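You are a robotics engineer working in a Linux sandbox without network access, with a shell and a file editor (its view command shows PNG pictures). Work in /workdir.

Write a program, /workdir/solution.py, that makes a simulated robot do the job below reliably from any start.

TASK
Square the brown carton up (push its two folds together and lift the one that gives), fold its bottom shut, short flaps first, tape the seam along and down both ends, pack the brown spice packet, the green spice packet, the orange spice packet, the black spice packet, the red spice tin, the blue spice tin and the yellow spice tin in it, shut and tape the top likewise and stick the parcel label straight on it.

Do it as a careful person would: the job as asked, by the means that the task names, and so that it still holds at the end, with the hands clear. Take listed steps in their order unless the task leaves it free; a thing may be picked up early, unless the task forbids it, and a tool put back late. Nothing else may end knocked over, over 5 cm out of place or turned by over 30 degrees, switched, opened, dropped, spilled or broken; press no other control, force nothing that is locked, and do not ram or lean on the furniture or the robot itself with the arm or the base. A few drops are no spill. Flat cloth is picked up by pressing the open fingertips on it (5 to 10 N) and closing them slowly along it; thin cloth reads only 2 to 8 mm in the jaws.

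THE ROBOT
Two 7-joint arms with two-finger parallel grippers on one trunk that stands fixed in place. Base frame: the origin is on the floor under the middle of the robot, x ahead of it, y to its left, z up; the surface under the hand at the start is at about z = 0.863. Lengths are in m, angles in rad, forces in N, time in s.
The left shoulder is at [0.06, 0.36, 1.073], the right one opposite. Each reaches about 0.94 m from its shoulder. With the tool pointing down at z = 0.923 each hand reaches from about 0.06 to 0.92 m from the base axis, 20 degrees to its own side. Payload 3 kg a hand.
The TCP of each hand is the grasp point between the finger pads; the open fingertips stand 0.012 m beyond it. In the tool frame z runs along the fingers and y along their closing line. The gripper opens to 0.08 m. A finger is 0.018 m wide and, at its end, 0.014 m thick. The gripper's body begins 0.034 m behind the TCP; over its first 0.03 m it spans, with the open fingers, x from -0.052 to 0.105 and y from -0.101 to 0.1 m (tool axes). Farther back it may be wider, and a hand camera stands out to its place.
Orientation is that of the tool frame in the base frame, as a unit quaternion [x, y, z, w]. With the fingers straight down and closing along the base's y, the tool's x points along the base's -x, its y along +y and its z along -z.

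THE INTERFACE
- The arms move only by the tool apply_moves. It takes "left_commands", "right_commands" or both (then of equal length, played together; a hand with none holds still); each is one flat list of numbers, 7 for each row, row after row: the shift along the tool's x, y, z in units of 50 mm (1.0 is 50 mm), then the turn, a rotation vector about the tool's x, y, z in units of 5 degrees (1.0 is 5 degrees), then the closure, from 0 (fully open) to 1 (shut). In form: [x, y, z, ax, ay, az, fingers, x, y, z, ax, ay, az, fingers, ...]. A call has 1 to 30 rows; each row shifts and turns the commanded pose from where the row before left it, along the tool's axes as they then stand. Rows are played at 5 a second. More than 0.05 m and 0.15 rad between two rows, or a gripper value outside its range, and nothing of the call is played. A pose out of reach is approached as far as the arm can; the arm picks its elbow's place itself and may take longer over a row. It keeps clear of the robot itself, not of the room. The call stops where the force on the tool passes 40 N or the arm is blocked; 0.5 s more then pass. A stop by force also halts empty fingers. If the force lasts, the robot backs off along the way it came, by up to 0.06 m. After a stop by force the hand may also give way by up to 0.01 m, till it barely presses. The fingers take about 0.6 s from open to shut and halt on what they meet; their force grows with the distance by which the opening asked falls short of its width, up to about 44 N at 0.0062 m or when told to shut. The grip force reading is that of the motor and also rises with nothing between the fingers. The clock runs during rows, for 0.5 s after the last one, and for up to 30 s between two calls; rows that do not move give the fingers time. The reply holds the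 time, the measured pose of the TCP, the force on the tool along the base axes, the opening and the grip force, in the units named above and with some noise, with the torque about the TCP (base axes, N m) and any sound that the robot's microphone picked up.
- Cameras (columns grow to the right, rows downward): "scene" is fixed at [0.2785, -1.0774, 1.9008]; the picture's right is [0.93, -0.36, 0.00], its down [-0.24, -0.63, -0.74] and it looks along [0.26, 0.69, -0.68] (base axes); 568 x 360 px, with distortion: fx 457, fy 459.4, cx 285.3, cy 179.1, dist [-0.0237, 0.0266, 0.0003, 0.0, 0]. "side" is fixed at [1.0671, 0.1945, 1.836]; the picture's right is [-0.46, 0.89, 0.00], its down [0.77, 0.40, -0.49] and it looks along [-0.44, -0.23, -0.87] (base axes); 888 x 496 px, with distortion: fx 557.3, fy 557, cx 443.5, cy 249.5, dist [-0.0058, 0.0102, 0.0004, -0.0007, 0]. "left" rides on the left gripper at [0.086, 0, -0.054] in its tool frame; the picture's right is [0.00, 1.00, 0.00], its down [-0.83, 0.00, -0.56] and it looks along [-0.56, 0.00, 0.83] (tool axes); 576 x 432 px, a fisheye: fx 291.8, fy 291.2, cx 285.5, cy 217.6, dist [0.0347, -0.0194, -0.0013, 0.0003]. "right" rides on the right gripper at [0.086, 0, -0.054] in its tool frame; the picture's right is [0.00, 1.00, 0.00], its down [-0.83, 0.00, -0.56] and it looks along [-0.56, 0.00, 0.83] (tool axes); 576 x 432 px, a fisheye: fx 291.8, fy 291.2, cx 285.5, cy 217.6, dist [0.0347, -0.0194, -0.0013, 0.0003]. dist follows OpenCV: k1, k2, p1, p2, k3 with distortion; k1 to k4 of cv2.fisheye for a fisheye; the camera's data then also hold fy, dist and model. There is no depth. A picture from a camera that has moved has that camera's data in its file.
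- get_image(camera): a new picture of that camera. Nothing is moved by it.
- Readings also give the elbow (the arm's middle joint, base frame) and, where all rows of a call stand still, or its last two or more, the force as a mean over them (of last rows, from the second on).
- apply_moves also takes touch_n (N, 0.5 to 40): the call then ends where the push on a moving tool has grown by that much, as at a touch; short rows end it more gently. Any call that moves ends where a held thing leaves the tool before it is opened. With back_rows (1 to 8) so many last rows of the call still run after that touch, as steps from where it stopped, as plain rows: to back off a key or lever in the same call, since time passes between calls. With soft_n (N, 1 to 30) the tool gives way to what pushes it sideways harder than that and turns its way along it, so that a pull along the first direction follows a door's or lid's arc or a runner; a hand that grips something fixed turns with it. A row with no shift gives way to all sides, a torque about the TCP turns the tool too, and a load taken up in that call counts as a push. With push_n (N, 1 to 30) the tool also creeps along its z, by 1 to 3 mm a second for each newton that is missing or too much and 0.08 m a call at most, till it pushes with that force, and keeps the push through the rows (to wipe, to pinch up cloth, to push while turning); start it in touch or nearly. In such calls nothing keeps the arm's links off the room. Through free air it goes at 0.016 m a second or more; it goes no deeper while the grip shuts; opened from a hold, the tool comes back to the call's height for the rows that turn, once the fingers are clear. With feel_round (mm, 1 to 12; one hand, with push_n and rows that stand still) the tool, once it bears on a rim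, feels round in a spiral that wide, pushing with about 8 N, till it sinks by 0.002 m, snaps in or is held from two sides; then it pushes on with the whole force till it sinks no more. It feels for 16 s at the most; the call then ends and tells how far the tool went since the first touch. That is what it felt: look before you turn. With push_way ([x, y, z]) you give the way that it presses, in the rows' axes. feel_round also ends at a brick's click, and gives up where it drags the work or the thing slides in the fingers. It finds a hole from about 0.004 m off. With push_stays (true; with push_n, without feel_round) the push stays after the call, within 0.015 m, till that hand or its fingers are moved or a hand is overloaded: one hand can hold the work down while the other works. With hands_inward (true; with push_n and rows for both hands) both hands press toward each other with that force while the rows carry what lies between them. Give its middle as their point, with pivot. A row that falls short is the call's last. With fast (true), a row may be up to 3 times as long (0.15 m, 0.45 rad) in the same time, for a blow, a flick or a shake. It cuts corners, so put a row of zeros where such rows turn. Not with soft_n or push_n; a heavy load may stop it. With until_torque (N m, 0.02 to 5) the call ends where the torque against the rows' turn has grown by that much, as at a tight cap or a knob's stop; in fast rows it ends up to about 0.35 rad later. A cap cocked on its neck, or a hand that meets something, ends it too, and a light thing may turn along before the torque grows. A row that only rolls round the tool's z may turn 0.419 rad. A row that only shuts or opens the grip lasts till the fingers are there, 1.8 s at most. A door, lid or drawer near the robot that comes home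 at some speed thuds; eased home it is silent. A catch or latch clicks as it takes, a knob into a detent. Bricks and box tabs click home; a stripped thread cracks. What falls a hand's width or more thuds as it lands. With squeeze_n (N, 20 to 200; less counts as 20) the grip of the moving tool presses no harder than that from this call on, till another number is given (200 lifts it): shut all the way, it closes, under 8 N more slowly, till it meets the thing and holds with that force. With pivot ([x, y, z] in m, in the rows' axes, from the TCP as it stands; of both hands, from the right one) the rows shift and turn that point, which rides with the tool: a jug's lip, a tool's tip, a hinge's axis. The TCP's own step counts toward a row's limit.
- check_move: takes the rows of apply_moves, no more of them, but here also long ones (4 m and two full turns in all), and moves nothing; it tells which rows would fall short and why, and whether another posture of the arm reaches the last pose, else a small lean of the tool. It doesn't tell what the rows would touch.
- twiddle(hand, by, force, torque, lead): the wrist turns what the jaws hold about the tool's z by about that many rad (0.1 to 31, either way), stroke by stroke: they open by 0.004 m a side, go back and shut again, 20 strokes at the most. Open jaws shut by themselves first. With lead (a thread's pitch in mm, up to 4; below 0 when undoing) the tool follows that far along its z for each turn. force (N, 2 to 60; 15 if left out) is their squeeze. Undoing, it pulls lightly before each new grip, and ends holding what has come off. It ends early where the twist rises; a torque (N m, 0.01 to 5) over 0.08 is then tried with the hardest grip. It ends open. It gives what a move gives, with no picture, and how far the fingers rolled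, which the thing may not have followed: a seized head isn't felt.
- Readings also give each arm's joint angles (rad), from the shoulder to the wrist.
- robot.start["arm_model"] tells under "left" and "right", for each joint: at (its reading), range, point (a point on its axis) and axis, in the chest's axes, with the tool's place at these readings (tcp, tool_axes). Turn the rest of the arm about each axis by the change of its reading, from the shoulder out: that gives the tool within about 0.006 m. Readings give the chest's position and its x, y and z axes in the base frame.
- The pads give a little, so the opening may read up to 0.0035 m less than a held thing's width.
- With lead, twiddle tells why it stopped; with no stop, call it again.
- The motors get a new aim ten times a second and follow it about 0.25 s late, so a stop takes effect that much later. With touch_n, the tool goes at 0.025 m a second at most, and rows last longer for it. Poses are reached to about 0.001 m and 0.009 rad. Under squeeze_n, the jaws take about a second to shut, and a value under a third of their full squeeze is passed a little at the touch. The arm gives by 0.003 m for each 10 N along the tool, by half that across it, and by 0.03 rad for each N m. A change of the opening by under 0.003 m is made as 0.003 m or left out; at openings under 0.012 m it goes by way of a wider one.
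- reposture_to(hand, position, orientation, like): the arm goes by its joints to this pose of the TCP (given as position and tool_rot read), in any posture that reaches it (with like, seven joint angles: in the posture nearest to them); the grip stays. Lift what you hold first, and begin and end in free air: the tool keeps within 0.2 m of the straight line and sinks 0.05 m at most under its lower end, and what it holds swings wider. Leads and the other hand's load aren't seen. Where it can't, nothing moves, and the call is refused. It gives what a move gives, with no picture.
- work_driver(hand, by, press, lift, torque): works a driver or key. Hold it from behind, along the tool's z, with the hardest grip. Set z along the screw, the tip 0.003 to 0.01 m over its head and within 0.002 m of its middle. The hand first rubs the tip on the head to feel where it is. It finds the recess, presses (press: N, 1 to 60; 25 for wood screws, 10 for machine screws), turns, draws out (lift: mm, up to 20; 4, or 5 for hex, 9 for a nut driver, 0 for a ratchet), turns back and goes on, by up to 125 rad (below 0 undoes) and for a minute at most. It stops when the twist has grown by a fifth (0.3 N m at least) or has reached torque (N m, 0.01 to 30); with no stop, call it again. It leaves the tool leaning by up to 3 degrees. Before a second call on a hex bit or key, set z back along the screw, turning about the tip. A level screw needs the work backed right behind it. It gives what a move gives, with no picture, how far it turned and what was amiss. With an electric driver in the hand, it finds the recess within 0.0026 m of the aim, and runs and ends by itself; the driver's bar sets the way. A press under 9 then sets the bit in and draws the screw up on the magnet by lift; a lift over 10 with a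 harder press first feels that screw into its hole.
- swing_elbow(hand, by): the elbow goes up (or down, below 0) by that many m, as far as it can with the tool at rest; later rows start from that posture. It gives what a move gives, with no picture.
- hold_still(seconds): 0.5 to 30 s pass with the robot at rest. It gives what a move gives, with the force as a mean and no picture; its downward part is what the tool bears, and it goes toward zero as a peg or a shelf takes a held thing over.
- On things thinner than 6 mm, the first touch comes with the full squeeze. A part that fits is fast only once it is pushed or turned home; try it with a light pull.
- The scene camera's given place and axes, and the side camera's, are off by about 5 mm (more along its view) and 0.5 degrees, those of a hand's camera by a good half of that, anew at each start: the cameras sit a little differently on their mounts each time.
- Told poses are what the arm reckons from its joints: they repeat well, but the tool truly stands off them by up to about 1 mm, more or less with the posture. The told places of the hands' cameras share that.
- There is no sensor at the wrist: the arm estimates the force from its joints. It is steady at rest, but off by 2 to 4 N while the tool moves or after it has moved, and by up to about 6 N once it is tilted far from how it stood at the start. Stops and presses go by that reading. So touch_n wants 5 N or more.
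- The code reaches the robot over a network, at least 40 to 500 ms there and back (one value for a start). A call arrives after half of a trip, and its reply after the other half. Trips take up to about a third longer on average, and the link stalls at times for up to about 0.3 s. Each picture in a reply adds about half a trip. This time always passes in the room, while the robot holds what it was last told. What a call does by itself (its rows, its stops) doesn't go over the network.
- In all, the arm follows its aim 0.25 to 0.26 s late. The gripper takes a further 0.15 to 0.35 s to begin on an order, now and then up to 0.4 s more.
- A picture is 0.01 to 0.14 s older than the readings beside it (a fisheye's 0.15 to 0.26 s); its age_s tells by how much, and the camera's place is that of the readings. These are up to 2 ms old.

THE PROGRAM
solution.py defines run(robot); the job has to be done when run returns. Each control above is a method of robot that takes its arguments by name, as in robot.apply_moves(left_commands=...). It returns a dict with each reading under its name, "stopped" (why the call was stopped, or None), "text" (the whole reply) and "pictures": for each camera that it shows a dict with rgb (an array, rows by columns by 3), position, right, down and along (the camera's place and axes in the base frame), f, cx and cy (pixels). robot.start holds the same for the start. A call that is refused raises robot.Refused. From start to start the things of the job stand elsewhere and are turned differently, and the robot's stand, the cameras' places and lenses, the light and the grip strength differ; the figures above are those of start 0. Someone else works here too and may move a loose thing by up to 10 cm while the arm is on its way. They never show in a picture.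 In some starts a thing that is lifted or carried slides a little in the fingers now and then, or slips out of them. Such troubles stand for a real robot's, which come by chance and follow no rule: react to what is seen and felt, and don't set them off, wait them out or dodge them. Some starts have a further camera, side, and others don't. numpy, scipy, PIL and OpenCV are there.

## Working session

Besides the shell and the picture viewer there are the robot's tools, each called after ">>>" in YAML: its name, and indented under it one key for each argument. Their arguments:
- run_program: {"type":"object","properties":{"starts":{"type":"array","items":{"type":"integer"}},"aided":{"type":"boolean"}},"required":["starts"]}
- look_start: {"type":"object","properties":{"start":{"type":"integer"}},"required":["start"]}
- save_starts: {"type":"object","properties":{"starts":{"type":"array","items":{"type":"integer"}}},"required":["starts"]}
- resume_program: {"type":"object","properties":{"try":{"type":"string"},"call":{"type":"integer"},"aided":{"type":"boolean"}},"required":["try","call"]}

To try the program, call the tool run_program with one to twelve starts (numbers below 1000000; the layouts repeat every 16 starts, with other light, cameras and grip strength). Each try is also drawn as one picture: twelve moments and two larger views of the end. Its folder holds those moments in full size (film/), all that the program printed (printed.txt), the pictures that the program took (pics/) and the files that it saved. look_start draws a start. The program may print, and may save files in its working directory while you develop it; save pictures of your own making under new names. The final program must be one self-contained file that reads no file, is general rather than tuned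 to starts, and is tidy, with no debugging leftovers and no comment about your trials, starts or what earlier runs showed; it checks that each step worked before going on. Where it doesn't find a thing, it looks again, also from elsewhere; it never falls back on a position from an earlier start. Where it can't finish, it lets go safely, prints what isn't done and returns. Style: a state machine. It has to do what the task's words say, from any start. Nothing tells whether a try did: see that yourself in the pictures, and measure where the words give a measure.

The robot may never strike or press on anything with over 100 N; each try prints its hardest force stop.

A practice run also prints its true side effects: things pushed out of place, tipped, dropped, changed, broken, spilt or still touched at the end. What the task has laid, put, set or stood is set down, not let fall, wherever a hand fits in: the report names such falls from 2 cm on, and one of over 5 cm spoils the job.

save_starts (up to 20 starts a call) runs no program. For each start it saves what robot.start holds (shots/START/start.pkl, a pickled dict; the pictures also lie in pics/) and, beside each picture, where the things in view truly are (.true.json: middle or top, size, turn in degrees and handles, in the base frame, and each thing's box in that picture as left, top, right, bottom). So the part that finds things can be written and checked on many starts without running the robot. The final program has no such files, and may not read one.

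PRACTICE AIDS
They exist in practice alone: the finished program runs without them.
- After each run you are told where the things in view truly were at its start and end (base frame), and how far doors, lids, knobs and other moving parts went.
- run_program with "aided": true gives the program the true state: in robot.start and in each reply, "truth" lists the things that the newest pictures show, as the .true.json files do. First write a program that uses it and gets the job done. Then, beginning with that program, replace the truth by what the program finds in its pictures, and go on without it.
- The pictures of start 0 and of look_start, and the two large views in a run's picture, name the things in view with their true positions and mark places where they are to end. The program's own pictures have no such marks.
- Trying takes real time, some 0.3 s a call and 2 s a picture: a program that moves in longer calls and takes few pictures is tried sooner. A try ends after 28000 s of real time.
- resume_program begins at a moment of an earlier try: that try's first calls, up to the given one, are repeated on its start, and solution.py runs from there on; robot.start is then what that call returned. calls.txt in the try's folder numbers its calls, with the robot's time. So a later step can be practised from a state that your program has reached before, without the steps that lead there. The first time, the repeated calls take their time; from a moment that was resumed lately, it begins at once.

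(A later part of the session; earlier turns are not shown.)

```bash
cd /workdir; cat dev/a_motion.py; cat dev/b_sight.py
```

```text
import functools
import itertools
import math
import numpy as np
import cv2
from scipy.optimize import least_squares, minimize
from scipy.spatial.transform import Rotation

X, Y, Z = np.eye(3)
HANDS = ("left", "right")
SIDE = {"left": 1, "right": -1}
TABLE = 0.863


def sind(a):
    return math.sin(math.radians(a))


def cosd(a):
    return math.cos(math.radians(a))


def unit(v):
    v = np.asarray(v, float)
    return v / np.linalg.norm(v)


def turn(axis, deg):
    return Rotation.from_rotvec(unit(axis) * math.radians(deg)).as_matrix()


def tool(along, camera):
    """Tool axes with the fingers pointing along `along` and the camera on the side `camera`."""
    z = unit(along)
    x = unit(np.asarray(camera, float) - z * np.dot(camera, z))
    return np.column_stack([x, np.cross(z, x), z])


def down(yaw=0.0, pitch=0.0):
    return turn(Z, yaw) @ turn(Y, -pitch) @ tool(-Z, -X)


SHOULDER = {"left": np.array([0.06, 0.36, 1.073]), "right": np.array([0.06, -0.36, 1.073])}


def wrap(deg, middle=0.0, period=360.0):
    return (deg - middle + period / 2) % period - period / 2 + middle


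def heading(v):
    return math.degrees(math.atan2(v[1], v[0]))


def easy_yaw(hand, p):
    """The yaw at which the last joint stands in the middle of its range."""
    return heading(p - SHOULDER[hand]) + (-45 if hand == "left" else 45)


def split(hand, p, R):
    """A pose as seven numbers that can be blended without passing the wrist's limit: place, tilt and yaw."""
    axis = np.cross(-Z, R[:, 2])
    tilt = axis / max(np.linalg.norm(axis), 1e-9) * math.acos(np.clip(-R[2, 2], -1, 1))
    camera = Rotation.from_rotvec(-tilt).apply(R[:, 0])
    return np.array([*p, *tilt, wrap(heading(-camera), easy_yaw(hand, p))])


def join(v):
    return np.array(v[:3]), Rotation.from_rotvec(v[3:6]).as_matrix() @ down(v[6])


def duration(a, b, speed, spin):
    """Seconds from one pose to another. Near the table the hand sinks slowly enough to stop in time."""
    sinking = (a[0][2] - b[0][2]) / 0.08 if b[0][2] < TABLE + 0.25 else 0
    return max(np.linalg.norm(b[0] - a[0]) / speed, Rotation.from_matrix(a[1].T @ b[1]).magnitude() / spin, sinking)


class Trouble(Exception):
    """A step did not go as planned."""


class Arms:
    """Plays paths on one or both hands and keeps track of what they were last told.

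    A path is a list of steps (position, axes, opening); what is None or left out stays as it is."""

    def __init__(self, robot):
        self.robot, self.last = robot, robot.start
        self.told_opening = {h: min(self.opening(h), 0.08) for h in HANDS}
        self.aim = {h: self.pose(h) for h in HANDS}

    def pose(self, hand):
        return np.array(self.last[hand + "_position"], float), Rotation.from_quat(self.last[hand + "_tool_rot"]).as_matrix()

    def force(self, hand):
        return np.array(self.last[hand + "_ft_force"], float)

    def opening(self, hand):
        return self.last[hand + "_opening"]

    def filled(self, hand, path):
        steps = [(*self.aim[hand], self.told_opening[hand])]
        for step in path:
            steps.append(tuple(old if new is None else new for old, new in itertools.zip_longest(steps[-1], step)))
        return [(np.asarray(p, float), R, opening) for p, R, opening in steps]

    def move(self, speed=0.15, spin=0.65, **options):
        """Plays the paths given as left= and right=. Tells whether a touch that was asked for ended them."""
        paths = {h: self.filled(h, options.pop(h)) for h in HANDS if h in options}
        rows = {h: [] for h in paths}
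        for legs in zip(*(zip(path, path[1:]) for path in paths.values())):
            n = max(1, math.ceil(5 * max(duration(a, b, speed, spin) for a, b in legs) - 1e-6))
            for h, ((p, R, _), (q, Q, opening)) in zip(paths, legs):
                step = Rotation.from_matrix(R.T @ Q).as_rotvec() / n
                for _ in range(n):
                    rows[h].append([*(R.T @ (q - p) / n / 0.05), *np.degrees(step) / 5, np.clip(1 - opening / 0.08, 0, 1)])
                    R = R @ Rotation.from_rotvec(step).as_matrix()
        for i in range(0, len(rows[next(iter(rows))]), 30):
            self.last = self.robot.apply_moves(**{h + "_commands": np.ravel(rows[h][i:i + 30]).tolist() for h in rows}, **options)
            if self.last["stopped"]:
                break
        stopped = self.last["stopped"]
        short = "push_n" not in options and any(np.linalg.norm(self.pose(h)[0] - path[-1][0]) > 0.02 for h, path in paths.items())
        for h, path in paths.items():
            self.aim[h] = self.pose(h) if stopped or short or "push_n" in options else path[-1][:2]
            self.told_opening[h] = path[-1][2]
        if stopped and "as much as was asked" in stopped:
            return True
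        if stopped or short:
            raise Trouble(stopped or "a pose was out of reach")
        return False

    def wait(self, seconds):
        self.last = self.robot.hold_still(seconds=seconds)

    def sweep(self, poses, keys, speed=0.15, spin=0.65, **options):
        """Moves through `keys`; `poses` turns the numbers of a key, or any blend of two, into a step for each hand."""
        keys = np.array(keys, float).reshape(len(keys), -1)
        steps = [poses(*keys[0])]
        for a, b in zip(keys, keys[1:]):
            fine = [poses(*key) for key in np.linspace(a, b, 9)]
            seconds = 8 * max(duration(u[h], v[h], speed, spin) for u, v in zip(fine, fine[1:]) for h in u)
            steps += [poses(*key) for key in np.linspace(a, b, max(1, math.ceil(seconds * 5.05)) + 1)[1:]]
        return self.move(speed, spin, **{h: [step[h] for step in steps] for h in steps[0]}, **options)

    def travel(self, speed=0.22, spin=0.72, **paths):
        """Like move, for free air: turns each hand the way round that its wrist allows, and lets it settle."""
        keys = np.hstack([[[*split(h, p, R), opening] for p, R, opening in self.filled(h, [*path, (), ()])] for h, path in paths.items()])
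        self.sweep(lambda *v: {h: (*join(v[8 * i:8 * i + 7]), v[8 * i + 7]) for i, h in enumerate(paths)}, keys, speed, spin)

    def press(self, hand, way, newtons, rows=8):
        """Pushes along `way` and keeps that push until the hand is next moved."""
        self.move(**{hand: [()] * rows}, push_n=newtons, push_way=(self.aim[hand][1].T @ unit(way)).tolist(), push_stays=True)

    def trim(self, *hands):
        """In free air: takes out whatever lies between where the hands were told to be and where they are."""
        goals = {h: [self.aim[h]] * 2 for h in hands}
        self.aim.update({h: self.pose(h) for h in hands})
        self.move(**goals)

    def shut(self, *hands, newtons=200):
        self.move(**{h: [(None, None, 0.0)] * 5 for h in hands}, squeeze_n=newtons)


# ---------------------------------------------------------------- the shapes of things

HALF_L, HALF_W, FLAP = 0.122, 0.0875, 0.085
ITEMS = ("brown", "green", "orange", "black", "red", "blue", "yellow")
TINS = ITEMS[4:]


def block(x0, x1, y0, y1, z0, z1):
    return np.array([(x, y, z) for z in (z0, z1) for x in (x0, x1) for y in (y0, y1)], float)


def drum(x, y, r, z0, z1):
    return np.array([(x + r * cosd(a), y + r * sind(a), z) for z in (z0, z1) for a in range(0, 360, 20)])


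def drawing(*corners):
    """A drawing on the leaning page of the leaflet, from its corners as (sideways, height)."""
    return np.array([(h / 2, -u, h) for u, h in corners])


# A thing is a list of convex parts, each with its colour, in the thing's own axes and above the table.
SHAPES = {
    **{name: [(name, block(-0.035, 0.035, -0.022, 0.022, 0, 0.038))] for name in ITEMS[:4]},
    **{name: [(name, drum(0, 0, 0.0235, 0.008, 0.039))] for name in TINS},
    "flat": [("card", block(-0.206, 0.206, -0.1355, 0.1355, 0, 0.01))],
    "gun": [("red", drum(0.1315, 0.027, 0.036, 0.054, 0.055)), ("red", block(-0.067, 0.067, -0.011, 0.011, 0.016, 0.042))],
    "feeder": [("dark", block(-0.028, 0.08, -0.059, 0.059, 0, 0.074)), ("print", block(-0.057, 0.057, -0.038, 0.038, 0.075, 0.075))],
    "leaflet": [("ink", drawing((-0.146, 0.055), (-0.113, 0.082), (-0.05, 0.062), (-0.052, 0.035), (-0.085, 0.013), (-0.144, 0.033))),
                ("ink", drawing((0.054, 0.014), (0.054, 0.076), (0.151, 0.076), (0.151, 0.014))),
                ("ink", drawing((-0.097, 0.142), (-0.065, 0.158), (-0.005, 0.14), (-0.006, 0.115), (-0.035, 0.097), (-0.094, 0.118)))],
}


def lying_tube(angle):
    """The opened carton on its side, about the middle of its lower wall, with its narrow walls at that angle."""
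    corners = block(-0.1233, 0.1233, -0.1355, 0.1355, 0, 1)
    return [("card", corners * [1, 1, 0.007 + 0.171 * sind(angle)] + 0.171 * cosd(angle) * corners[:, 2:] * X)]


def standing(height, angle):
    """The upright carton, with its upper long flaps hinged at that height and folded in by that angle."""
    ridge, top = 0.089 - FLAP * sind(angle), height + FLAP * cosd(angle) + 0.002
    return [("card", np.vstack([block(-0.1233, 0.1233, -0.089, 0.089, 0, height), block(-0.12, 0.12, -ridge, ridge, top, top)]))]


def placed(points, pose):
    """Points of a thing in the base frame, for its pose (x, y, yaw)."""
    c, s = cosd(pose[2]), sind(pose[2])
    return np.asarray(points, float) @ [[c, s, 0], [-s, c, 0], [0, 0, 1]] + [pose[0], pose[1], TABLE]


# ---------------------------------------------------------------- sight

# Hue, its spread, and the saturation from which a colour counts in full.
HUES = {"brown": (19, 5, 0.48), "green": (96, 22, 0.33), "orange": (31, 5, 0.6), "red": (1, 8, 0.48),
        "blue": (220, 20, 0.42), "yellow": (48, 7, 0.68), "card": (29, 10, 0.3), "ink": (26, 14, 0.28)}
CELL = 0.004
AREA = np.stack(np.meshgrid(np.arange(0.15, 1.15, CELL), np.arange(-0.85, 0.65, CELL), [TABLE], indexing="ij"), -1)[:, :, 0]


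def ramp(v, none, full):
    return np.clip((v - none) / (full - none), 0, 1)


class View:
    """A picture of a hand camera, with its colours taken relative to those of the bare table."""

    def __init__(self, picture, hand, opening, mount):
        self.picture, self.hand = picture, hand
        self.remount(mount)
        rgb = cv2.GaussianBlur(np.float32(picture["rgb"]), (0, 0), 0.8)
        row, column = np.indices(rgb.shape[:2]) - np.array([picture["cy"], picture["cx"]])[:, None, None]
        aside = abs(column) - 1180 * opening
        finger = (row > 64) & (aside > -10) & (aside < 58 + 1.1 * (row - 64))
        self.hidden = finger | (row > 155) | (np.hypot(row, column) > 1.07 * picture["f"])
        self.maps = {}

        bare = self.sample(rgb, AREA[40:190:3, 70:295:3]).reshape(-1, 3)
        bare = bare[~np.isnan(bare[:, 0])]
        bare = bare[bare.min(1) >= 0.8 * bare.max(1)] if len(bare) > 200 else rgb.reshape(-1, 3)
        white = np.median(bare[bare[:, 1] >= np.median(bare[:, 1])], axis=0)
        self.hue, saturation, self.value = cv2.split(cv2.cvtColor(np.float32(rgb / white), cv2.COLOR_RGB2HSV))
        self.saturation = saturation * self.value / (self.value + 0.04)

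    def remount(self, mount):
        """Corrects the camera's told place by a shift and a small turn in its own axes."""
        told = np.array([self.picture[k] for k in ("right", "down", "along")], float)
        self.eye = self.picture["position"] + mount[:3] @ told
        self.axes = Rotation.from_rotvec(mount[3:]).as_matrix().T @ told
        self.plans = {}

    def cast(self, points):
        """The places on the table that these points hide."""
        return self.eye + (points - self.eye) * ((self.eye[2] - TABLE) / np.maximum(self.eye[2] - points[:, 2:], 0.01))

    def sample(self, image, points):
        """What a picture-sized array holds where the points show, and NaN where they don't."""
        x, y, z = np.moveaxis((points - self.eye) @ self.axes.T, -1, 0)
        c, r = self.picture, np.maximum(np.hypot(x, y), 1e-9)
        angle = np.minimum(np.arctan2(r, z), 1.3)
        scale = angle * np.polyval([*c["dist"][::-1], 1], angle ** 2) / r
        u, v = np.float32(x * scale * c["f"] + c["cx"]), np.float32(y * scale * c["fy"] + c["cy"])
        values = cv2.remap(image, u, v, cv2.INTER_LINEAR, borderMode=cv2.BORDER_REPLICATE)
        values[cv2.remap(self.hidden.view(np.uint8), u, v, cv2.INTER_NEAREST, borderValue=1) > 0] = np.nan
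        return values

    def likeness(self, colour):
        """From 0 to 1 for each pixel."""
        if colour not in self.maps:
            if colour in HUES:
                hue, spread, full = HUES[colour]
                like = np.exp(-0.5 * (wrap(self.hue - hue) / spread) ** 2) * ramp(self.saturation, 0.05, full)
                like = like * (ramp(self.saturation, 0.75, 0.5) if colour == "card" else 1)
            elif colour in ("black", "dark"):
                like = ramp(self.value, 0.75, 0.4) * ramp(self.saturation, 0.45, 0.25)
                like = cv2.morphologyEx(like, cv2.MORPH_CLOSE, np.ones((7, 7))) if colour == "black" else like
            elif colour == "pale":
                like = ramp(self.value, 0.35, 0.6) * ramp(self.saturation, 0.28, 0.12)
            else:
                like = 1 - self.likeness("dark")
            self.maps[colour] = np.float32(like)
        return self.maps[colour]

    def contrast(self, colour, corners, reach):
        """Round the outline of a convex part: by how much more of its colour there is just inside than just outside."""
        flat = self.cast(corners)
        hull = flat[cv2.convexHull(np.float32(flat[:, :2]), returnPoints=False)[:, 0]]
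        edges = np.roll(hull, -1, axis=0) - hull
        lengths = np.linalg.norm(edges, axis=1) + 1e-9
        ends = np.cumsum(lengths)
        along = (np.arange(90) + 0.5) / 90 * ends[-1]
        k = np.searchsorted(ends, along)
        way = edges[k] / lengths[k, None]
        points = hull[k] + way * (along - ends[k] + lengths[k])[:, None]
        offsets = reach * np.array([-7, -5, -3, -1, 1, 3, 5, 7])[:, None, None] / 8
        values = self.sample(self.likeness(colour), points + offsets * (way[:, [1, 0, 2]] * [1, -1, 0]))
        steps = values[:4].mean(0) - values[4:].mean(0)
        return steps[~np.isnan(steps)]


def plan(views, colour, height):
    """A map, seen from above, of where a colour shows at some height over the table."""
    for v in views:
        if (colour, height) not in v.plans:
            v.plans[colour, height] = v.sample(v.likeness(colour), AREA + height * Z)
    maps = np.array([v.plans[colour, height] for v in views])
    return np.nansum(maps, axis=0) / np.maximum((~np.isnan(maps)).sum(0), 1).astype(np.float32)


def agreement(views, parts, pose, reach=0.005):
    """How well a thing at that pose explains the pictures: near 1 at best, near 0 where it is not there or not in sight."""
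    steps = np.concatenate([v.contrast(colour, placed(corners, pose), reach) for colour, corners in parts for v in views])
    return float(steps.sum() / max(len(steps), 45 * len(parts)))


def refine(views, parts, pose, spread=0.012):
    """The pose near this one that explains the pictures best, and its agreement."""
    size = max(np.ptp(np.vstack([c for _, c in parts])[:, :2], axis=0)) / 2
    for reach in np.geomspace(spread, 0.005, 2 if spread < 0.02 else 3):
        simplex = np.vstack([pose, pose + np.diag([reach, reach, math.degrees(reach / size)]) * 0.6])
        best = minimize(lambda p: -agreement(views, parts, p, reach), pose, method="Nelder-Mead",
                        options={"initial_simplex": simplex, "xatol": 0.1, "fatol": 0.001, "maxfev": 90})
        pose = best.x
    return pose, -best.fun


def search(views, parts, yaws, where):
    """The best pose for a thing among the cells `where`, and its agreement."""
    scores = []
    for yaw in yaws:
        total = 0
        for colour, corners in parts:
            cells = placed(corners, (0, 0, yaw))[:, 1::-1] / CELL
            n = int(abs(cells).max()) + 6
            inside = cv2.fillConvexPoly(np.zeros((2 * n + 1, 2 * n + 1), np.float32), cv2.convexHull(np.int32(np.round(cells + n))), 1)
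            round_it = cv2.dilate(inside, np.ones((7, 7))) - inside
            height = round(float(corners[:, 2].max() if len(corners) > 6 else corners[:, 2].mean()), 3)
            total = total + cv2.filter2D(plan(views, colour, height), -1, inside / inside.sum() - round_it / round_it.sum())
        scores.append(total)
    best, found = np.where(where, np.max(scores, axis=0), -9), []
    while len(found) < (2 if any(a > 0.25 for _, a in found) else 8):
        i, j = np.unravel_index(np.argmax(best), best.shape)
        starts = [np.array([*AREA[i, j, :2], yaw]) for yaw in yaws]
        found.append(refine(views, parts, max(starts, key=lambda pose: agreement(views, parts, pose, 0.012))))
        best[max(i - 10, 0):i + 11, max(j - 10, 0):j + 11] = -9
    return max(found, key=lambda f: f[1])


def find_mounts(views):
    """How the two cameras truly sit on the hands: so that all views agree on where the table's pattern lies."""
    step = 0.0015
    cells = np.stack(np.meshgrid(np.arange(0.25, 0.95, step), np.arange(-0.6, 0.45, step), [TABLE], indexing="ij"), -1)[:, :, 0]
    patterns, bare = [], []
    for v in views:
        value = np.nan_to_num(v.sample(v.value, cells)) + 0.01
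        patterns.append(np.uint8(np.clip(128 + 400 * (value / cv2.GaussianBlur(value, (0, 0), 8) - 1), 0, 255)))
        bare.append(cv2.erode(np.uint8(v.sample(v.likeness("pale"), cells) > 0.5), np.ones((25, 25))))
    pairs = []
    for a, b in itertools.combinations(range(len(views)), 2):
        here = cv2.goodFeaturesToTrack(patterns[a], 40, 0.1, 25, mask=bare[a] & bare[b], blockSize=15)
        if here is not None:
            there, found, _ = cv2.calcOpticalFlowPyrLK(patterns[a], patterns[b], here, None, winSize=(27, 27), maxLevel=2)
            ends = [cells[0, 0] + step * p[found > 0] @ np.array([Y, X]) for p in (here, there)]
            pairs.append([(views[k], (p - views[k].eye) @ views[k].axes.T) for k, p in zip((a, b), ends)])

    def misfit(sigmas):
        mounts = dict(zip(HANDS, sigmas.reshape(2, 6) * np.repeat([0.003, 0.005], 3)))
        for v in views:
            v.remount(mounts[v.hand])
        gaps = [np.subtract(*(v.cast(v.eye + rays @ v.axes) for v, rays in pair))[:, :2].ravel() for pair in pairs]
        return np.concatenate([sigmas, *(g / 0.001 for g in gaps)]), mounts

    return misfit(least_squares(lambda s: misfit(s)[0], np.zeros(12), loss="cauchy").x)[1]


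def table_edges(views):
    """The x of the table's near edge and the y of its left edge."""
    pale = np.max([np.nan_to_num(v.sample(v.likeness("pale"), AREA)) for v in views], axis=0) > 0.9
    x, y = AREA[:, 0, 0], AREA[0, :, 1]
    near = x[(pale[:, abs(y - 0.05) < 0.3].mean(1) < 0.3) & (x < 0.34)]
    left = y[(pale[abs(x - 0.55) < 0.22].mean(0) < 0.3) & (y > 0.3)]
    return max(near, default=0.25), min(left, default=0.5)


def slotted_end(views, pose):
    """The flat carton's pose, turned so that its x runs from the narrow upper wall to the wide one."""
    slots = np.array([(-0.033, y, 0.009) for y in np.linspace(0.06, 0.125, 8) for y in (y, -y)])

    def shade(yaw):
        across = placed(slots, (*pose[:2], yaw)) + np.linspace(-0.008, 0.008, 9)[:, None, None] * (turn(Z, yaw) @ X)
        values = np.hstack([v.sample(v.value, across) for v in views])
        return np.nanmean(values.min(0) / values.max(0))
    return np.array([*pose[:2], wrap(min((pose[2], pose[2] + 180), key=shade), -90)])
```

```bash
cd /workdir; cat dev/c_room.py; cat dev/z_dev.py; cat dev/mk.sh dev/sm.sh dev/lg.sh dev/res.py
```

```text
# ---------------------------------------------------------------- room to move

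# The bulk of a thing: upright boxes with rounded corners, as (x0, x1, y0, y1, top, radius) in its own axes.
BULK = {
    **{name: [(-0.035, 0.035, -0.022, 0.022, 0.038, 0)] for name in ITEMS[:4]},
    **{name: [(-0.024, 0.024, -0.024, 0.024, 0.039, 0.024)] for name in TINS},
    "gun": [(-0.067, 0.09, -0.012, 0.012, 0.044, 0), (0.0785, 0.1845, -0.026, 0.08, 0.055, 0.053), (0.16, 0.25, -0.046, 0.004, 0.056, 0.012)],
    "feeder": [(-0.028, 0.08, -0.059, 0.059, 0.076, 0), (-0.057, 0.057, -0.038, 0.038, 0.076, 0)],
    "leaflet": [(h / 2 - 0.02, 0.19, -0.21, 0.21, h, 0) for h in np.linspace(0.038, 0.266, 7)],
    "flat": [(-0.206, 0.206, -0.1355, 0.1355, 0.01, 0)],
    "open": [(-0.127, 0.127, -0.092, 0.092, 0.192, 0)],
}


def distance(points, bulk, pose):
    """From each point to a thing of that bulk and pose; below zero inside it. Poses may be given as arrays."""
    c, s = np.cos(np.radians(pose[2])), np.sin(np.radians(pose[2]))
    dx, dy = points[..., 0] - pose[0], points[..., 1] - pose[1]
    x, y, least = c * dx + s * dy, c * dy - s * dx, np.inf
    for x0, x1, y0, y1, top, radius in bulk:
        u, v = abs(x - (x0 + x1) / 2) - (x1 - x0) / 2 + radius, abs(y - (y0 + y1) / 2) - (y1 - y0) / 2 + radius
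        beside = np.hypot(np.maximum(u, 0), np.maximum(v, 0)) + np.minimum(np.maximum(u, v), 0) - radius
        least = np.minimum(least, np.maximum(beside, points[..., 2] - TABLE - top))
    return least


def lattice(x0, x1, y0, y1, z0, z1, step=0.018):
    sides = [np.linspace(a, b, math.ceil((b - a) / step) + 1) for a, b in ((x0, x1), (y0, y1), (z0, z1))]
    return np.array(list(itertools.product(*sides)))


@functools.cache
def outline(name):
    points = np.vstack([lattice(*part[:4], 0, 0, 0.006) for part in BULK[name]])
    return points[abs(distance(points, BULK[name], (0, 0, 0))) < 0.003]


def rim(name, pose):
    """Points round the foot of a thing."""
    return placed(outline(name), pose)


PALM = np.vstack([lattice(-0.013, 0.013, -0.1, 0.1, -0.034, -0.034), lattice(-0.021, 0.021, -0.1, 0.1, -0.105, -0.06),
                  lattice(-0.052, -0.052, -0.016, 0.016, -0.085, -0.041), lattice(0.075, 0.105, -0.015, 0.015, -0.085, -0.047),
                  *(drum(0, 0, 0.047, z, z - 0.025) for z in (-0.105, -0.155))])


def hand_points(hand, p, R, opening):
    """Points on a hand and on the wrist's housing, which stands out toward the shoulder."""
    fingers = [(x, k * (opening / 2 + y), z) for x in (-0.009, 0.009) for k in (-1, 1) for y, z in ((0, 0.012), (0.014, 0.012), (0.019, -0.012), (0.026, -0.03))]
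    back = R.T @ (SHOULDER[hand] - p)
    housing = placed(lattice(0.05, 0.13, -0.13, 0.13, -0.16, -0.16, 0.03), (0, 0, heading(back))) - TABLE * Z
    return p + np.vstack([fingers, PALM, housing]) @ R.T


def in_reach(hand, p, R):
    wrist = p - 0.21 * R[:, 2] - SHOULDER[hand]
    along = wrist @ R[:, 2]
    turned = split(hand, p, R)[6] - easy_yaw(hand, p)
    return math.hypot(np.linalg.norm(wrist - along * R[:, 2]) - 0.088, along) < 0.708 and abs(turned) < 153


def reachable(hand, p, R):
    """This position, drawn toward the shoulder as far as it takes to reach it."""
    way = unit((SHOULDER[hand] - p) * [1, 1, 0])
    return next((p + back * way for back in np.arange(0, 0.3, 0.01) if in_reach(hand, p + back * way, R)), p)


# Where the arms do each part of the work with ease, as the carton's pose.
STAND_AT, SHUT_AT, PACK_AT = (0.5, 0.0, 90.0), (0.535, 0.02, 170.0), (0.52, -0.05, 143.0)
TURNING = [(-0.158, 0.158, -0.158, 0.158, 1, 0.158)]
SQUARING = [(-0.212, 0.212, -0.142, 0.142, 1, 0), (-0.24, 0.24, -0.046, 0.046, 1, 0)]
FIXED = ("gun", "feeder", "leaflet")
GRASP_HEIGHT, LANE_OFFSET = 0.026, 0.009


class Room:
    """Where things stand on the table, and where that leaves space to work."""

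    def __init__(self):
        self.at, self.edges = {}, (0.25, 0.5)

    def items(self):
        return [name for name in ITEMS if name in self.at]

    def clearance(self, points, **changes):
        """How near some points come to any thing; `changes` gives other poses for things, or None to leave them out."""
        return min(distance(points, BULK[name], pose).min() for name, pose in {**self.at, **changes}.items() if pose is not None)

    def space_for(self, p, R, opening, **changes):
        """The left hand's clearance as it comes along its fingers to this pose; below zero where it can't get there."""
        if not (in_reach("left", p, R) and in_reach("left", p - 0.08 * R[:, 2], R)):
            return -1.0
        points = np.vstack([hand_points("left", p - back * R[:, 2], R, opening) for back in (0, 0.03)])
        return min(self.clearance(points, **changes), 2 * (points[:, 2].min() - TABLE))

    def grasp(self, name, pose, for_packing, **changes):
        """The left hand's best pose and opening for taking an item, or None."""
        tin, best = name in TINS, (-np.inf, None)
        if for_packing:
            ways = itertools.product(range(0, 360, 15 if tin else 180), (0,), (0,), (0 if tin else LANE_OFFSET,))
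        else:
            ways = itertools.product(range(0, 360, 15) if tin else (0, 25, 90, 155, 180, 205, 270, 335),
                                     (0, 10, -10, 20, -20, 30, -30, 40, -40), (0, 10, -10), (0,) if tin else (0, 0.02, -0.02))
        for twist, pitch, roll, offset in ways:
            R, askew = down(pose[2] + twist, pitch) @ turn(X, roll), 0 if tin else abs(wrap(twist, 0, 180))
            opening = 0.066 if tin else 0.08 if askew else 0.062
            p = placed((0, 0, GRASP_HEIGHT), pose) - offset * turn(Z, pose[2] + twist) @ X
            effort = abs(pitch) / 3000 + abs(roll) / 1000 + abs(offset) / 4 + (0.012 if askew else 0)
            effort += abs(wrap(pose[2] + twist - easy_yaw("left", p))) / 50000
            if 0.016 - effort > best[0] and not (askew and offset):
                space = self.space_for(p, R, opening, **{name: None, **changes})
                if space > 0.004 and min(space, 0.016) - effort > best[0]:
                    best = min(space, 0.016) - effort, (p, R, opening)
        return best[1]

    def first_to_shift(self, name):
        """The item itself if there is a grasp for it, or else the neighbour that is in the way of one."""
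        others = [other for other in self.items() if other != name]
        if self.grasp(name, self.at[name], False):
            return name
        grasp = self.grasp(name, self.at[name], False, **dict.fromkeys(others))
        if grasp is None:
            return None
        return min(others, key=lambda other: distance(hand_points("left", *grasp), BULK[other], self.at[other]).min())

    @staticmethod
    def leeway(points, path):
        """How far some points keep from the flat carton on this path, and from the work that follows."""
        turning = min(distance(points, TURNING, at).min() for at in (STAND_AT, SHUT_AT, PACK_AT))
        if path is None:
            return turning
        return min(turning, distance(points, SQUARING, path[-1]).min(), distance(points[:, None], BULK["flat"], path.T).min() - 0.008)

    def parking(self, name, grasp, path):
        """A pose out of the way at which an item so grasped can be set down and later taken up, and the hand's pose for it."""
        (near, left), old, spots = self.edges, self.at[name], []
        for x, y, yaw in itertools.product(np.arange(near + 0.08, 0.73, 0.02), np.arange(left - 0.05, 0.1, -0.02), (0,) if name in TINS else (0, 45, 90, 135)):
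            points = rim(name, (x, y, yaw))
            space = min(self.clearance(points, **{name: None, "flat": None}), self.leeway(points, path) + 0.02)
            if space > 0.015 and self.leeway(points, path) > 0.008 and math.dist((x, y), old[:2]) > 0.04:
                spots.append((min(space, 0.045) - 0.02 * math.dist((x, y), old[:2]), (x, y, yaw)))
        for _, (x, y, yaw) in sorted(spots, reverse=True):
            if self.grasp(name, (x, y, yaw), True, open=self.at.get("open", PACK_AT), flat=None):
                for twist in sorted(wrap(yaw - old[2] + np.arange(0, 360, 30 if name in TINS else 180)), key=abs):
                    p, R = turn(Z, twist) @ (grasp[0] - [*old[:2], 0]) + [x, y, 0], turn(Z, twist) @ grasp[1]
                    if self.space_for(p, R, grasp[2], **{name: None}) > 0.008:
                        return np.array([x, y, yaw]), p, R
        return None

    def squaring_room(self, pose):
        """The least space between the fixed things and the carton or the right hand while it is squared there."""
        e = turn(Z, pose[2]) @ X
        hands = [hand_points("right", placed((x, 0, 0.015), pose), turn(np.cross(Z, e), -6) @ tool(-Z, e), 0.05) for x in (0.205, 0.226)]
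        return min(distance(np.vstack([*hands, rim("flat", pose)]), BULK[name], self.at[name]).min() for name in FIXED)

    def slide_path(self):
        """The flat carton's way to a pose at which it can be squared, clear of the fixed things and of most items."""
        start, t = self.at["flat"], np.linspace(0, 1, 15)[:, None]
        if 0.575 < start[0] < 0.64 and -0.12 < start[1] < 0.1 and -109 < start[2] < -78 and self.squaring_room(start) > 0.006:
            return start[None]
        fixed = np.vstack([rim(name, self.at[name]) for name in FIXED])[::2, None]
        rims = [rim(name, self.at[name])[::2] for name in self.items()]
        wanted = np.minimum(distance(fixed, BULK["flat"], start).min() - 0.002 + 0.08 * t[:, 0], 0.018)
        best = (np.inf, None)
        for goal in itertools.product((0.59, 0.61, 0.625), np.arange(-0.1, 0.09, 0.02), (-103, -94, -85)):
            if self.squaring_room(goal) > 0.016:
                lost = [self.leeway(r, np.array([goal])) < 0.008 for r in rims]
                for bow in itertools.product((0, -0.03, 0.03, -0.06), (0, 0.03, -0.03, 0.06), (0,)):
                    path = start + (goal - start) * np.hstack([t, t, t * t * (3 - 2 * t)]) + np.sin(np.pi * t) ** 0.7 * bow
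                    cost = 3 * np.linalg.norm(np.diff(path * [1, 1, 0.002], axis=0), axis=1).sum() + abs(goal[1])
                    if cost + sum(lost) < best[0] and (distance(fixed, BULK["flat"], path.T).min(0) >= wanted).all():
                        cost += sum(gone or self.leeway(r, path) < 0.008 for r, gone in zip(rims, lost))
                        best = min(best, (cost, path), key=lambda b: b[0])
        return best[1]

# ---------------- dev harness ----------------
import pickle, json, time, os
STD=('t:','stops so far','left_','right_','chest','left joints allow','right joints allow')
def f3(v,n=3): return '('+','.join('%.*f'%(n,x) for x in v)+')'
LOGF=open('log.txt','w')
def log(*a,**k): print(*a,file=LOGF,flush=True)
class Log:
    def __init__(s,robot):
        s._r=robot; s.start=robot.start; s.Refused=robot.Refused; s.n=0; s.truth={}; s.take(robot.start); s.quiet=False; s.abort=True; s.shots=[]; s.tag=''; s.op={}
    def take(s,r):
        s.now=r.get('truth',[]) or []
        for t in s.now: s.truth[t['name']]=t
    def brief(s):
        o=[]
        for t in s.now:
            n=t['name'].replace('brown carton','').strip()
            if 'now' in t: o.append('%s=%.1f'%(''.join(w[0] for w in n.split()),t['now']))
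            elif n=='': o.append('C%s y%.0f t%.0f'%(f3(t['centre']),t['yaw'],t['tilt']))
        return ' '.join(sorted(o))
    def __getattr__(s,name):
        fn=getattr(s._r,name)
        def call(**kw):
            s.n+=1
            try: r=fn(**kw)
            except s._r.Refused as e:
                log('#%d %s REFUSED %s'%(s.n,name,e)); raise
            if 'truth' in r: s.take(r)
            extra=[l for l in r['text'].split('\n') if not l.startswith(STD) and l!='taken' and l!=r.get('stopped')]
            if name=='get_image':
                s.shots.append(dict(tag=s.tag,opening=s.op.get(kw['camera']),hand=kw['camera'],pic={k:v for k,v in r['pictures'][kw['camera']].items() if k!='rgb'},truth=r.get('truth'),n=s.n)); pickle.dump(s.shots,open('shots.pkl','wb'))
                if not s.quiet: log('#%d img %s %s'%(s.n,kw['camera'],s.brief()))
                return r
            hs=[h for h in HANDS if h+'_commands' in kw or kw.get('hand')==h] or list(HANDS)
            o='#%d %s t%.0f'%(s.n,'' if name=='apply_moves' else name,r.get('t',0))
            if 'left_position' in r:
                s.op={h:r[h+'_opening'] for h in HANDS}; s.J={h:r[h+'_joint angles'] for h in HANDS}
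                for h in hs: o+=' %s%s F%s o%.4f'%(h[0].upper(),f3(r[h+'_position'],4),f3(r[h+'_ft_force'],1),r[h+'_opening'])
            if not s.quiet or r.get('stopped'): log(o,s.brief(),'STOP:'+str(r['stopped'])[:110] if r.get('stopped') else '',' | '.join(extra)[:400],flush=True)
            if s.abort and r.get('stopped') and 'touch_n' not in kw:
                s._r.get_image(camera='scene'); raise RuntimeError('stop')
            return r
        return call

def joints(A): log('   J',A.last['left_joint angles'],A.last['right_joint angles'])
def dump(r):
    for t in r.now:
        if 'spice' not in t['name']: log('  ',{k:v for k,v in t.items() if k not in('box','moves','shut_open','size','handles','axis')})
STATES='survey clear slide square stand fold tape flip present pack label wipe tidy check'.split()
class Halt(Exception): pass
def dev(robot,saved=None,until=None,hook=None):
    r=Log(robot); r.abort=False
    if saved: r.n=saved['n']; r.start=r.hold_still(seconds=0.5)
    j=Job(r); dumps=[]; state='survey'
    if saved:
        j.room.at,j.room.edges=saved['at'],saved['edges']; j.__dict__.update(saved['job']); state=saved['state']
        j.box=Box(*saved['box']) if saved['box'] else None; j.arms.aim,j.arms.told_opening=saved['aim'],saved['told']
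    def wrapstate(name,fn):
        def call():
            r.tag=name; log('== %s (%s, try %d) @%d'%(name,j.side,j.attempt,r.n))
            dumps.append(pickle.loads(pickle.dumps(dict(n=r.n,state=name,at=j.room.at,edges=j.room.edges,box=j.box and (j.box.pose,j.box.height),aim=j.arms.aim,told=j.arms.told_opening,job={k:v for k,v in j.__dict__.items() if k not in('robot','arms','room','box') and not callable(v)}))))
            pickle.dump(dumps,open('states.pkl','wb'))
            if until and (name==until or name+j.side==until): raise Halt
            try: return fn()
            except (Trouble,robot.Refused) as e: log('!! %s: %s'%(name,e)); r.get_image(camera='scene'); raise
        return call
    for name in STATES:
        if hasattr(j,name): setattr(j,name,wrapstate(name,getattr(j,name)))
    fc=j.find_carton
    def find_carton(shapes,near):
        pose,key=fc(shapes,near); T={t['name']:t for t in r.now}; o=''
        if 'brown carton' in T:
            c=T['brown carton']; C=np.array(c['centre']); w=T.get('brown carton back wall'); e=turn(Z,c['yaw'])@X
            if 'flat' in j.room.at: C=C+0.0855*e
            elif c['tilt']>60 and w: C=(C+w['centre'])/2
            o='err(%.0f,%.0f,%.1f)'%(*((pose[:2]-C[:2])*1e3),wrap(pose[2]-c['yaw'],0,180))
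        log('-- carton %s key %s %s'%(f3(pose),key,o)); return pose,key
    j.find_carton=find_carton
    rf=globals()['refine']
    if hook: hook(j,r)
    try: j.run(state)
    except (Halt,SystemExit): pass
    log('== end @%d'%r.n)
    return j,r
#!/bin/bash
# build dev solution: parts + harness + experiment from stdin
cd /workdir; cat dev/[a-y]_*.py dev/z_dev.py - > solution.py; python3 -m py_compile solution.py
#!/bin/bash
# summary of runs: states, troubles, vision errors
for d in /workdir/runs/${1:-$(basename $(/workdir/dev/last.sh) | cut -c1-3)}*; do echo "# $(basename $d)"; grep -E '^(==|!!|--)' $d/log.txt | sed 's/ (\(bottom\|top\), try 0)//; s/^== //; s/-- carton ([^)]*) key/c/' | tr '\n' ';' | cut -c1-${W:-1500}; echo; tail -n 3 $d/printed.txt | cut -c1-300; done
#!/bin/bash
# compact log of a run: lg.sh [run] 
d=${1:-$(/workdir/dev/last.sh)}
cat $d/log.txt | sed 's/[a-z]*f=-\?0.0 *//g; s/ [blr]w=[0-9.]*\( .*[lr]w=\)/\1/; s/ lw=[0-9.]*\( .*rw=\)/\1/' | cut -c1-${W:-230}
#!/usr/bin/env python3
"""res.py RUN CALL [state]: prints a line SAVED=... for the state that began at that call"""
import sys,pickle,base64,glob
d=glob.glob('/workdir/runs/%s*'%sys.argv[1])[0]
S=[s for s in pickle.load(open(d+'/states.pkl','rb')) if s['n']==int(sys.argv[2])][-1]
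if len(sys.argv)>3: S['state']=sys.argv[3]
print('import base64\nSAVED=pickle.loads(base64.b64decode(%r))'%base64.b64encode(pickle.dumps(S)).decode())
```

```bash
cd /workdir; sed -n 1,290p dev/d_job.py
```

```text
# ---------------------------------------------------------------- poses of the hands at the carton

# The height of the upper long creases: bottom up on the open top flaps, and upright on the shut bottom.
CREASE = {"bottom": 0.187, "top": 0.103}
GUN_GRIP, GUN_TOOL, ROLLER = np.array([0.052, 0.0, 0.025]), down(0, 13), np.array([0.2355, -0.032, 0.029])


class Box:
    """The standing carton. Its seam runs along d, toward the left hand's end; s points to the left hand's side."""

    def __init__(self, pose, height):
        self.pose, self.height = np.array(pose, float), height
        self.d = turn(Z, pose[2]) @ X
        self.s = np.cross(self.d, Z)

    def at(self, along, across, up):
        """A point measured from the middle of the opening."""
        return placed((along, -across, self.height + up), self.pose)

    def pinch(self, k, up):
        """Fingers astride the upper edge of a short flap."""
        return self.at(k * HALF_L, 0, FLAP - 0.004 + up), tool(-Z, k * self.s)

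    def short_flap(self, k, inside, up):
        """Open hand at one end, with its inner fingertip that far inside the wall and over the crease."""
        tilt = 0 if k > 0 else np.interp(up, [0.05, 0.1], [0, 14])
        R = tool(-Z * cosd(tilt) + k * self.d * sind(tilt), k * self.s)
        inward = R[:, 1] * np.sign(R[:, 1] @ (-k * self.d))
        return self.at(k * (HALF_L - inside), 0, up - 0.0035) - 0.047 * inward - 0.012 * R[:, 2], R, 0.08

    def long_flap(self, k, inside, up, along=0.0):
        """Open hand at one side, with both fingertips that far inside the wall and over the crease."""
        R = tool(-Z * cosd(30) - k * self.s * sind(30), k * self.s)
        return self.at(along, k * (HALF_W - inside), up) - R @ [-0.009, 0, 0.012], R, 0.08

    def astride(self, up, opening):
        """One fingertip on each long flap, near the left hand's end of the seam."""
        R = tool(-Z * cosd(20) - self.d * sind(20), self.d)
        return self.at(0.075, 0, up) - R @ [0.009, 0, 0.012], R, opening

    def roller(self, along, up, lean):
        """The hand that has the gun's roller there on the seam's line, with the handle leading by `lean`."""
        ex, ey = -Z * cosd(lean) - self.d * sind(lean), -self.d * cosd(lean) + Z * sind(lean)
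        G = np.column_stack([ex, ey, np.cross(ex, ey)])
        return self.at(along, 0, up) + G @ (GUN_GRIP - ROLLER), G @ GUN_TOOL

    def flank(self, k, gap, height, roll, tilt):
        """Open fingertips against a long wall, at that height over the table."""
        R = tool(-k * self.s, turn(self.s, roll) @ -Z) @ turn(Y, tilt)
        return self.at(0, k * (0.089 + gap + 0.009 * abs(sind(tilt))), height - self.height) - 0.012 * R[:, 2], R, 0.08

    def inside(self, lane, along, height, tilt=0.0):
        """The hand within the carton, in one of the two lanes that its camera leaves it."""
        return self.at(along, lane * 0.027, height - self.height), tool(-Z * cosd(tilt) + self.d * sind(tilt), -lane * self.s)


def camera_pose(eye, yaw, pitch):
    """The hand's pose for a camera at `eye` whose clear view is centred that far from straight down."""
    R = down(yaw, pitch - 20)
    return eye - R @ [0.086, 0, -0.054], R


def pinching(tip, way, pitch):
    """A hand whose fingertips meet there, one over the other, pointing along `way` and down."""
    R = tool(way * cosd(pitch) - Z * sind(pitch), np.cross(Z, way))
    return tip - 0.012 * R[:, 2], R


# ---------------------------------------------------------------- the job

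# Places of the cameras, each as (eye, yaw, pitch).
LOOKOUTS = [
    {"left": ((0.40, 0.24, 1.33), 0, 3), "right": ((0.40, -0.28, 1.33), 0, 3)},
    {"left": ((0.62, 0.20, 1.29), 0, 22), "right": ((0.58, -0.40, 1.29), 0, 16)},
    {"left": ((0.55, 0.36, 1.29), -100, 11), "right": ((0.55, -0.42, 1.29), 100, 11)},
    {"left": ((0.72, 0.42, 1.25), -60, 12), "right": ((0.50, -0.58, 1.27), 20, 20)},
]
BESIDE = {"left": ((0.53, 0.31, 1.33), -90, 42), "right": ((0.53, -0.31, 1.33), 90, 42)}
SEEN = 0.14
# For each item in turn: its lane, the end that it goes to, and how far from the middle its inner side is pushed.
SLOTS = {"brown": (1, -1, 0.07), "green": (1, 1, 0.073), "orange": (1, 1, 0.029), "black": (1, 0, 0),
         "red": (-1, -1, 0.066), "blue": (-1, 1, 0.066), "yellow": (-1, 0, 0)}


class Job:
    """Each state does one step, checks it and names the next. A state that meets trouble is begun again."""

    def __init__(self, robot):
        self.robot, self.arms, self.room = robot, Arms(robot), Room()
        self.mounts = dict.fromkeys(HANDS, np.zeros(6))
        self.side, self.box, self.packed, self.attempt = "bottom", None, [], 0

    def run(self, state="survey"):
        while state != "done":
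            try:
                state, self.attempt = getattr(self, state)(), 0
            except (Trouble, self.robot.Refused) as trouble:
                print(f"{state}: {trouble}")
                self.attempt += 1
                self.let_go()
                if self.attempt > 3:
                    print(f"Not done: the step '{state}' and all that follows it.")
                    return

    def both(self, path, **options):
        return self.arms.move(**{h: path(k) for h, k in SIDE.items()}, **options)

    def let_go(self):
        raise SystemExit

    # ------------------------------------------------------------ looking

    def view(self, hand):
        picture = self.robot.get_image(camera=hand)["pictures"][hand]
        return View(picture, hand, self.arms.opening(hand), self.mounts[hand])

    def look(self, places):
        self.arms.travel(**{h: [(*camera_pose(*place), 0.08)] for h, place in places.items()})
        return [self.view(h) for h in places]

    def find_items(self, views):
        """Notes where the unpacked items are, and returns those that the views don't show."""
        near, left = self.room.edges
        where = (AREA[..., 0] > near + 0.04) & (AREA[..., 1] < left - 0.015) & (AREA[..., 1] > -0.3)
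        for name in {*FIXED, "open"} & set(self.room.at):
            where &= distance(AREA, BULK[name], self.room.at[name]) > 0.01
        missing = []
        for name in ITEMS[len(self.packed):]:
            pose, score = search(views, SHAPES[name], [0] if name in TINS else range(0, 180, 20), where)
            if score > SEEN:
                self.room.at[name] = pose
            else:
                missing.append(name)
        return missing

    def refind_items(self):
        views = []
        for places in LOOKOUTS:
            views += self.look({"left": places["left"]})
            if len(views) > 1 and not (missing := self.find_items(views)):
                return
        raise Trouble("can't find: " + ", ".join(missing))

    def find_carton(self, shapes, near):
        """The pose of the carton and the key of the shape that fits it best."""
        views = []
        for places in (BESIDE, LOOKOUTS[0]):
            views += self.look(places)
            fits = [(*refine(views, shape, np.array(near, float), 0.03), key) for key, shape in shapes.items()]
            if max(fit[1] for fit in fits) < 2 * SEEN:
                where = np.linalg.norm(AREA[..., :2] - near[:2], axis=-1) < 0.2
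                fits += [(*search(views, shape, near[2] + np.arange(-45, 46, 9), where), key) for key, shape in shapes.items()]
            pose, score, key = max(fits, key=lambda fit: fit[1])
            if score > 1.5 * SEEN:
                return pose, key
        raise Trouble("can't find the carton")

    def find_box(self, *angles):
        """Measures the standing carton anew, and returns the one of these angles that its long flaps are nearest to."""
        height = CREASE[self.side]
        pose, angle = self.find_carton({angle: standing(height, angle) for angle in angles}, self.box.pose)
        self.box, self.room.at["open"] = Box(pose, height), pose
        return angle

    def survey(self):
        room, views = self.room, []
        for places in LOOKOUTS:
            views += self.look(places)
            if len(views) < 6:
                continue
            self.mounts = find_mounts(views)
            room.edges = near, left = table_edges(views)
            table = (AREA[..., 0] > near + 0.06) & (AREA[..., 1] < left)
            missing = []
            for name, yaws, where in (("flat", range(0, 180, 6), table), ("gun", range(0, 360, 10), table),
                                      ("feeder", range(-45, 46, 10), table & (AREA[..., 1] < -0.2)),
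                                      ("leaflet", range(-40, 41, 5), table & (AREA[..., 0] > 0.6))):
                room.at[name], score = search(views, SHAPES[name], yaws, where)
                missing += [name] if score < 1.3 * SEEN else []
            missing += self.find_items(views)
            if not missing:
                room.at["flat"] = slotted_end(views, room.at["flat"])
                room.edges = near, min(left, max(room.at[name][1] for name in ITEMS) + 0.1)
                return "clear"
        raise Trouble("can't find: " + ", ".join(missing))

    # ------------------------------------------------------------ handling items

    def above(self, p, R, height):
        return reachable("left", np.array([*p[:2], TABLE + height]), R), R

    def pick(self, name, for_packing):
        """Takes an item up with the left hand, and returns the grasp."""
        arms, room = self.arms, self.room
        p, R, opening = room.grasp(name, room.at[name], for_packing)
        arms.travel(left=[(*self.above(p - 0.1 * R[:, 2], R, 0.25), opening), (p - 0.08 * R[:, 2],)])
        pose, score = refine([self.view("left")], SHAPES[name], room.at[name])
        if score < SEEN or math.dist(pose[:2], room.at[name][:2]) > 0.015:
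            raise Trouble(f"the {name} item is not where it was")
        twist = turn(Z, 0 if name in TINS else wrap(pose[2] - room.at[name][2], 0, 180))
        p, R = twist @ (p - [*room.at[name][:2], 0]) + [*pose[:2], 0], twist @ R
        room.at[name] = np.array([*pose[:2], room.at[name][2] + heading(twist @ X)])
        arms.aim["left"] = arms.pose("left")
        arms.move(left=[(p - 0.07 * R[:, 2], R), (p - 0.04 * R[:, 2],)])
        if arms.move(left=[(p,)], touch_n=8):
            raise Trouble(f"the hand met something on its way to the {name} item")
        self.view("left")
        arms.shut("left", newtons=20)
        if arms.opening("left") < 0.03:
            raise Trouble(f"the {name} item is not in the fingers")
        arms.move(left=[(p - 0.08 * R[:, 2],)], speed=0.08)
        return p, R, opening

    def park(self, name, path=None):
        """Sets an item, or the neighbour that keeps the hand from it, out of the way."""
        arms, room = self.arms, self.room
        name = room.first_to_shift(name)
        if name is None or room.parking(name, room.grasp(name, room.at[name], False), path) is None:
            raise Trouble("there is no room to shift an item")
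        grasp = self.pick(name, False)
        pose, p, R = room.parking(name, grasp, path)
        height, hover = 0.25 if "open" in room.at else 0.105, p - 0.08 * R[:, 2]
        arms.travel(left=[self.above(*arms.aim["left"], height), self.above(hover, grasp[1], height), self.above(hover, R, height), (hover,), (p - 0.03 * R[:, 2],)])
        arms.move(left=[(p + 0.001 * Z,)], touch_n=8)
        arms.move(left=[(None, None, grasp[2])] * 4 + [(hover,), self.above(hover, R, 0.25)])
        room.at[name] = pose

    # ------------------------------------------------------------ from the flat carton to the standing one

    def clear(self):
        """Shifts one item that is in the way of the work, or that could not be packed from where it lies."""
        room = self.room
        if self.attempt:
            self.refind_items()
        self.path = room.slide_path()
        if self.path is None:
            raise Trouble("there is no room to square the carton")
        for name in ITEMS:
            alone = {**dict.fromkeys(ITEMS), "flat": None, "open": PACK_AT}
            if room.leeway(rim(name, room.at[name]), self.path) < (0.008 if len(self.path) > 1 else 0) or not room.grasp(name, room.at[name], True, **alone):
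                self.park(name, self.path)
                return "clear"
        return "slide" if len(self.path) > 1 else "square"

    def find_flat(self):
        self.room.at["flat"] = self.find_carton({0: SHAPES["flat"]}, self.room.at["flat"])[0]
        return self.room.at["flat"]

    def slide(self):
        """Draws the flat carton along its path under two fingertips."""
        arms, start = self.arms, self.room.at["flat"]
        if self.attempt or math.dist(self.find_flat()[:2], start[:2]) > 0.008:
            self.find_flat()
            return "clear"
        yaw = wrap(self.path[:, 2].mean() + 90, 70, 180) - self.path[:, 2].mean()
        steps = [(placed((0, 0, 0.0255), pose), down(pose[2] + yaw)) for pose in self.path]
        arms.travel(right=[(steps[0][0] + 0.15 * Z, steps[0][1], 0.08), (steps[0][0] + 0.02 * Z,)])
        if not arms.move(right=[(steps[0][0] - 0.012 * Z,)], touch_n=6):
            raise Trouble("the hand did not meet the flat carton")
        level = (arms.aim["right"][0][2] - steps[0][0][2]) * Z
        arms.move(right=[()] * 3 + [(p + level, R) for p, R in steps[1:]] + [()] * 2, speed=0.06, spin=0.3, push_n=10)
        arms.move(right=[(arms.aim["right"][0] + 0.15 * Z,)])
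        self.room.at["flat"] = self.path[-1]
        self.find_flat()
        return "clear"

    def square(self):
        """Pushes the two folds together and lifts the one that gives, then bends the creases so that it stays open."""
        arms, flat = self.arms, self.find_flat()
        if len(self.room.slide_path()) > 1:
            return "clear"
        e = turn(Z, flat[2]) @ X
        middle, across, bite = placed((-0.003, 0, 0), flat), np.cross(Z, e), 0.001 * self.attempt

        def hands(left, left_up, left_lean, right, right_up, right_lean):
            return {"left": (middle + left * e + left_up * Z, turn(across, -left_lean) @ tool(-Z, -e), 0.05),
                    "right": (middle + right * e + right_up * Z, turn(across, -right_lean) @ tool(-Z, e), 0.05)}

        def squeezing(half, left_up, right_up):
            return hands(-half + bite, 0.0135 + left_up, 0, half - bite, 0.015 + right_up, 6)

        def bending(angle, lift, lean, early):
            rock = math.degrees(math.asin(lift / 0.2395))
            left_up = max(lift + 0.0035 - 0.012 * sind(lean), 0.015 + 0.009 * sind(lean))
            return hands(0.0445 - 0.2395 * cosd(rock) - 0.012 * cosd(lean) + bite * early, left_up, lean,
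                         0.0565 + 0.171 * cosd(angle - rock) - (0.0054 + bite) * early, 0.0015 + 0.171 * sind(angle - rock) + 0.008 * early, 6 * early)

        arms.travel(**{h: [squeezing(0.226, 0.18, 0.18)[h], squeezing(0.226, 0.05, 0.05)[h]] for h in HANDS})
```

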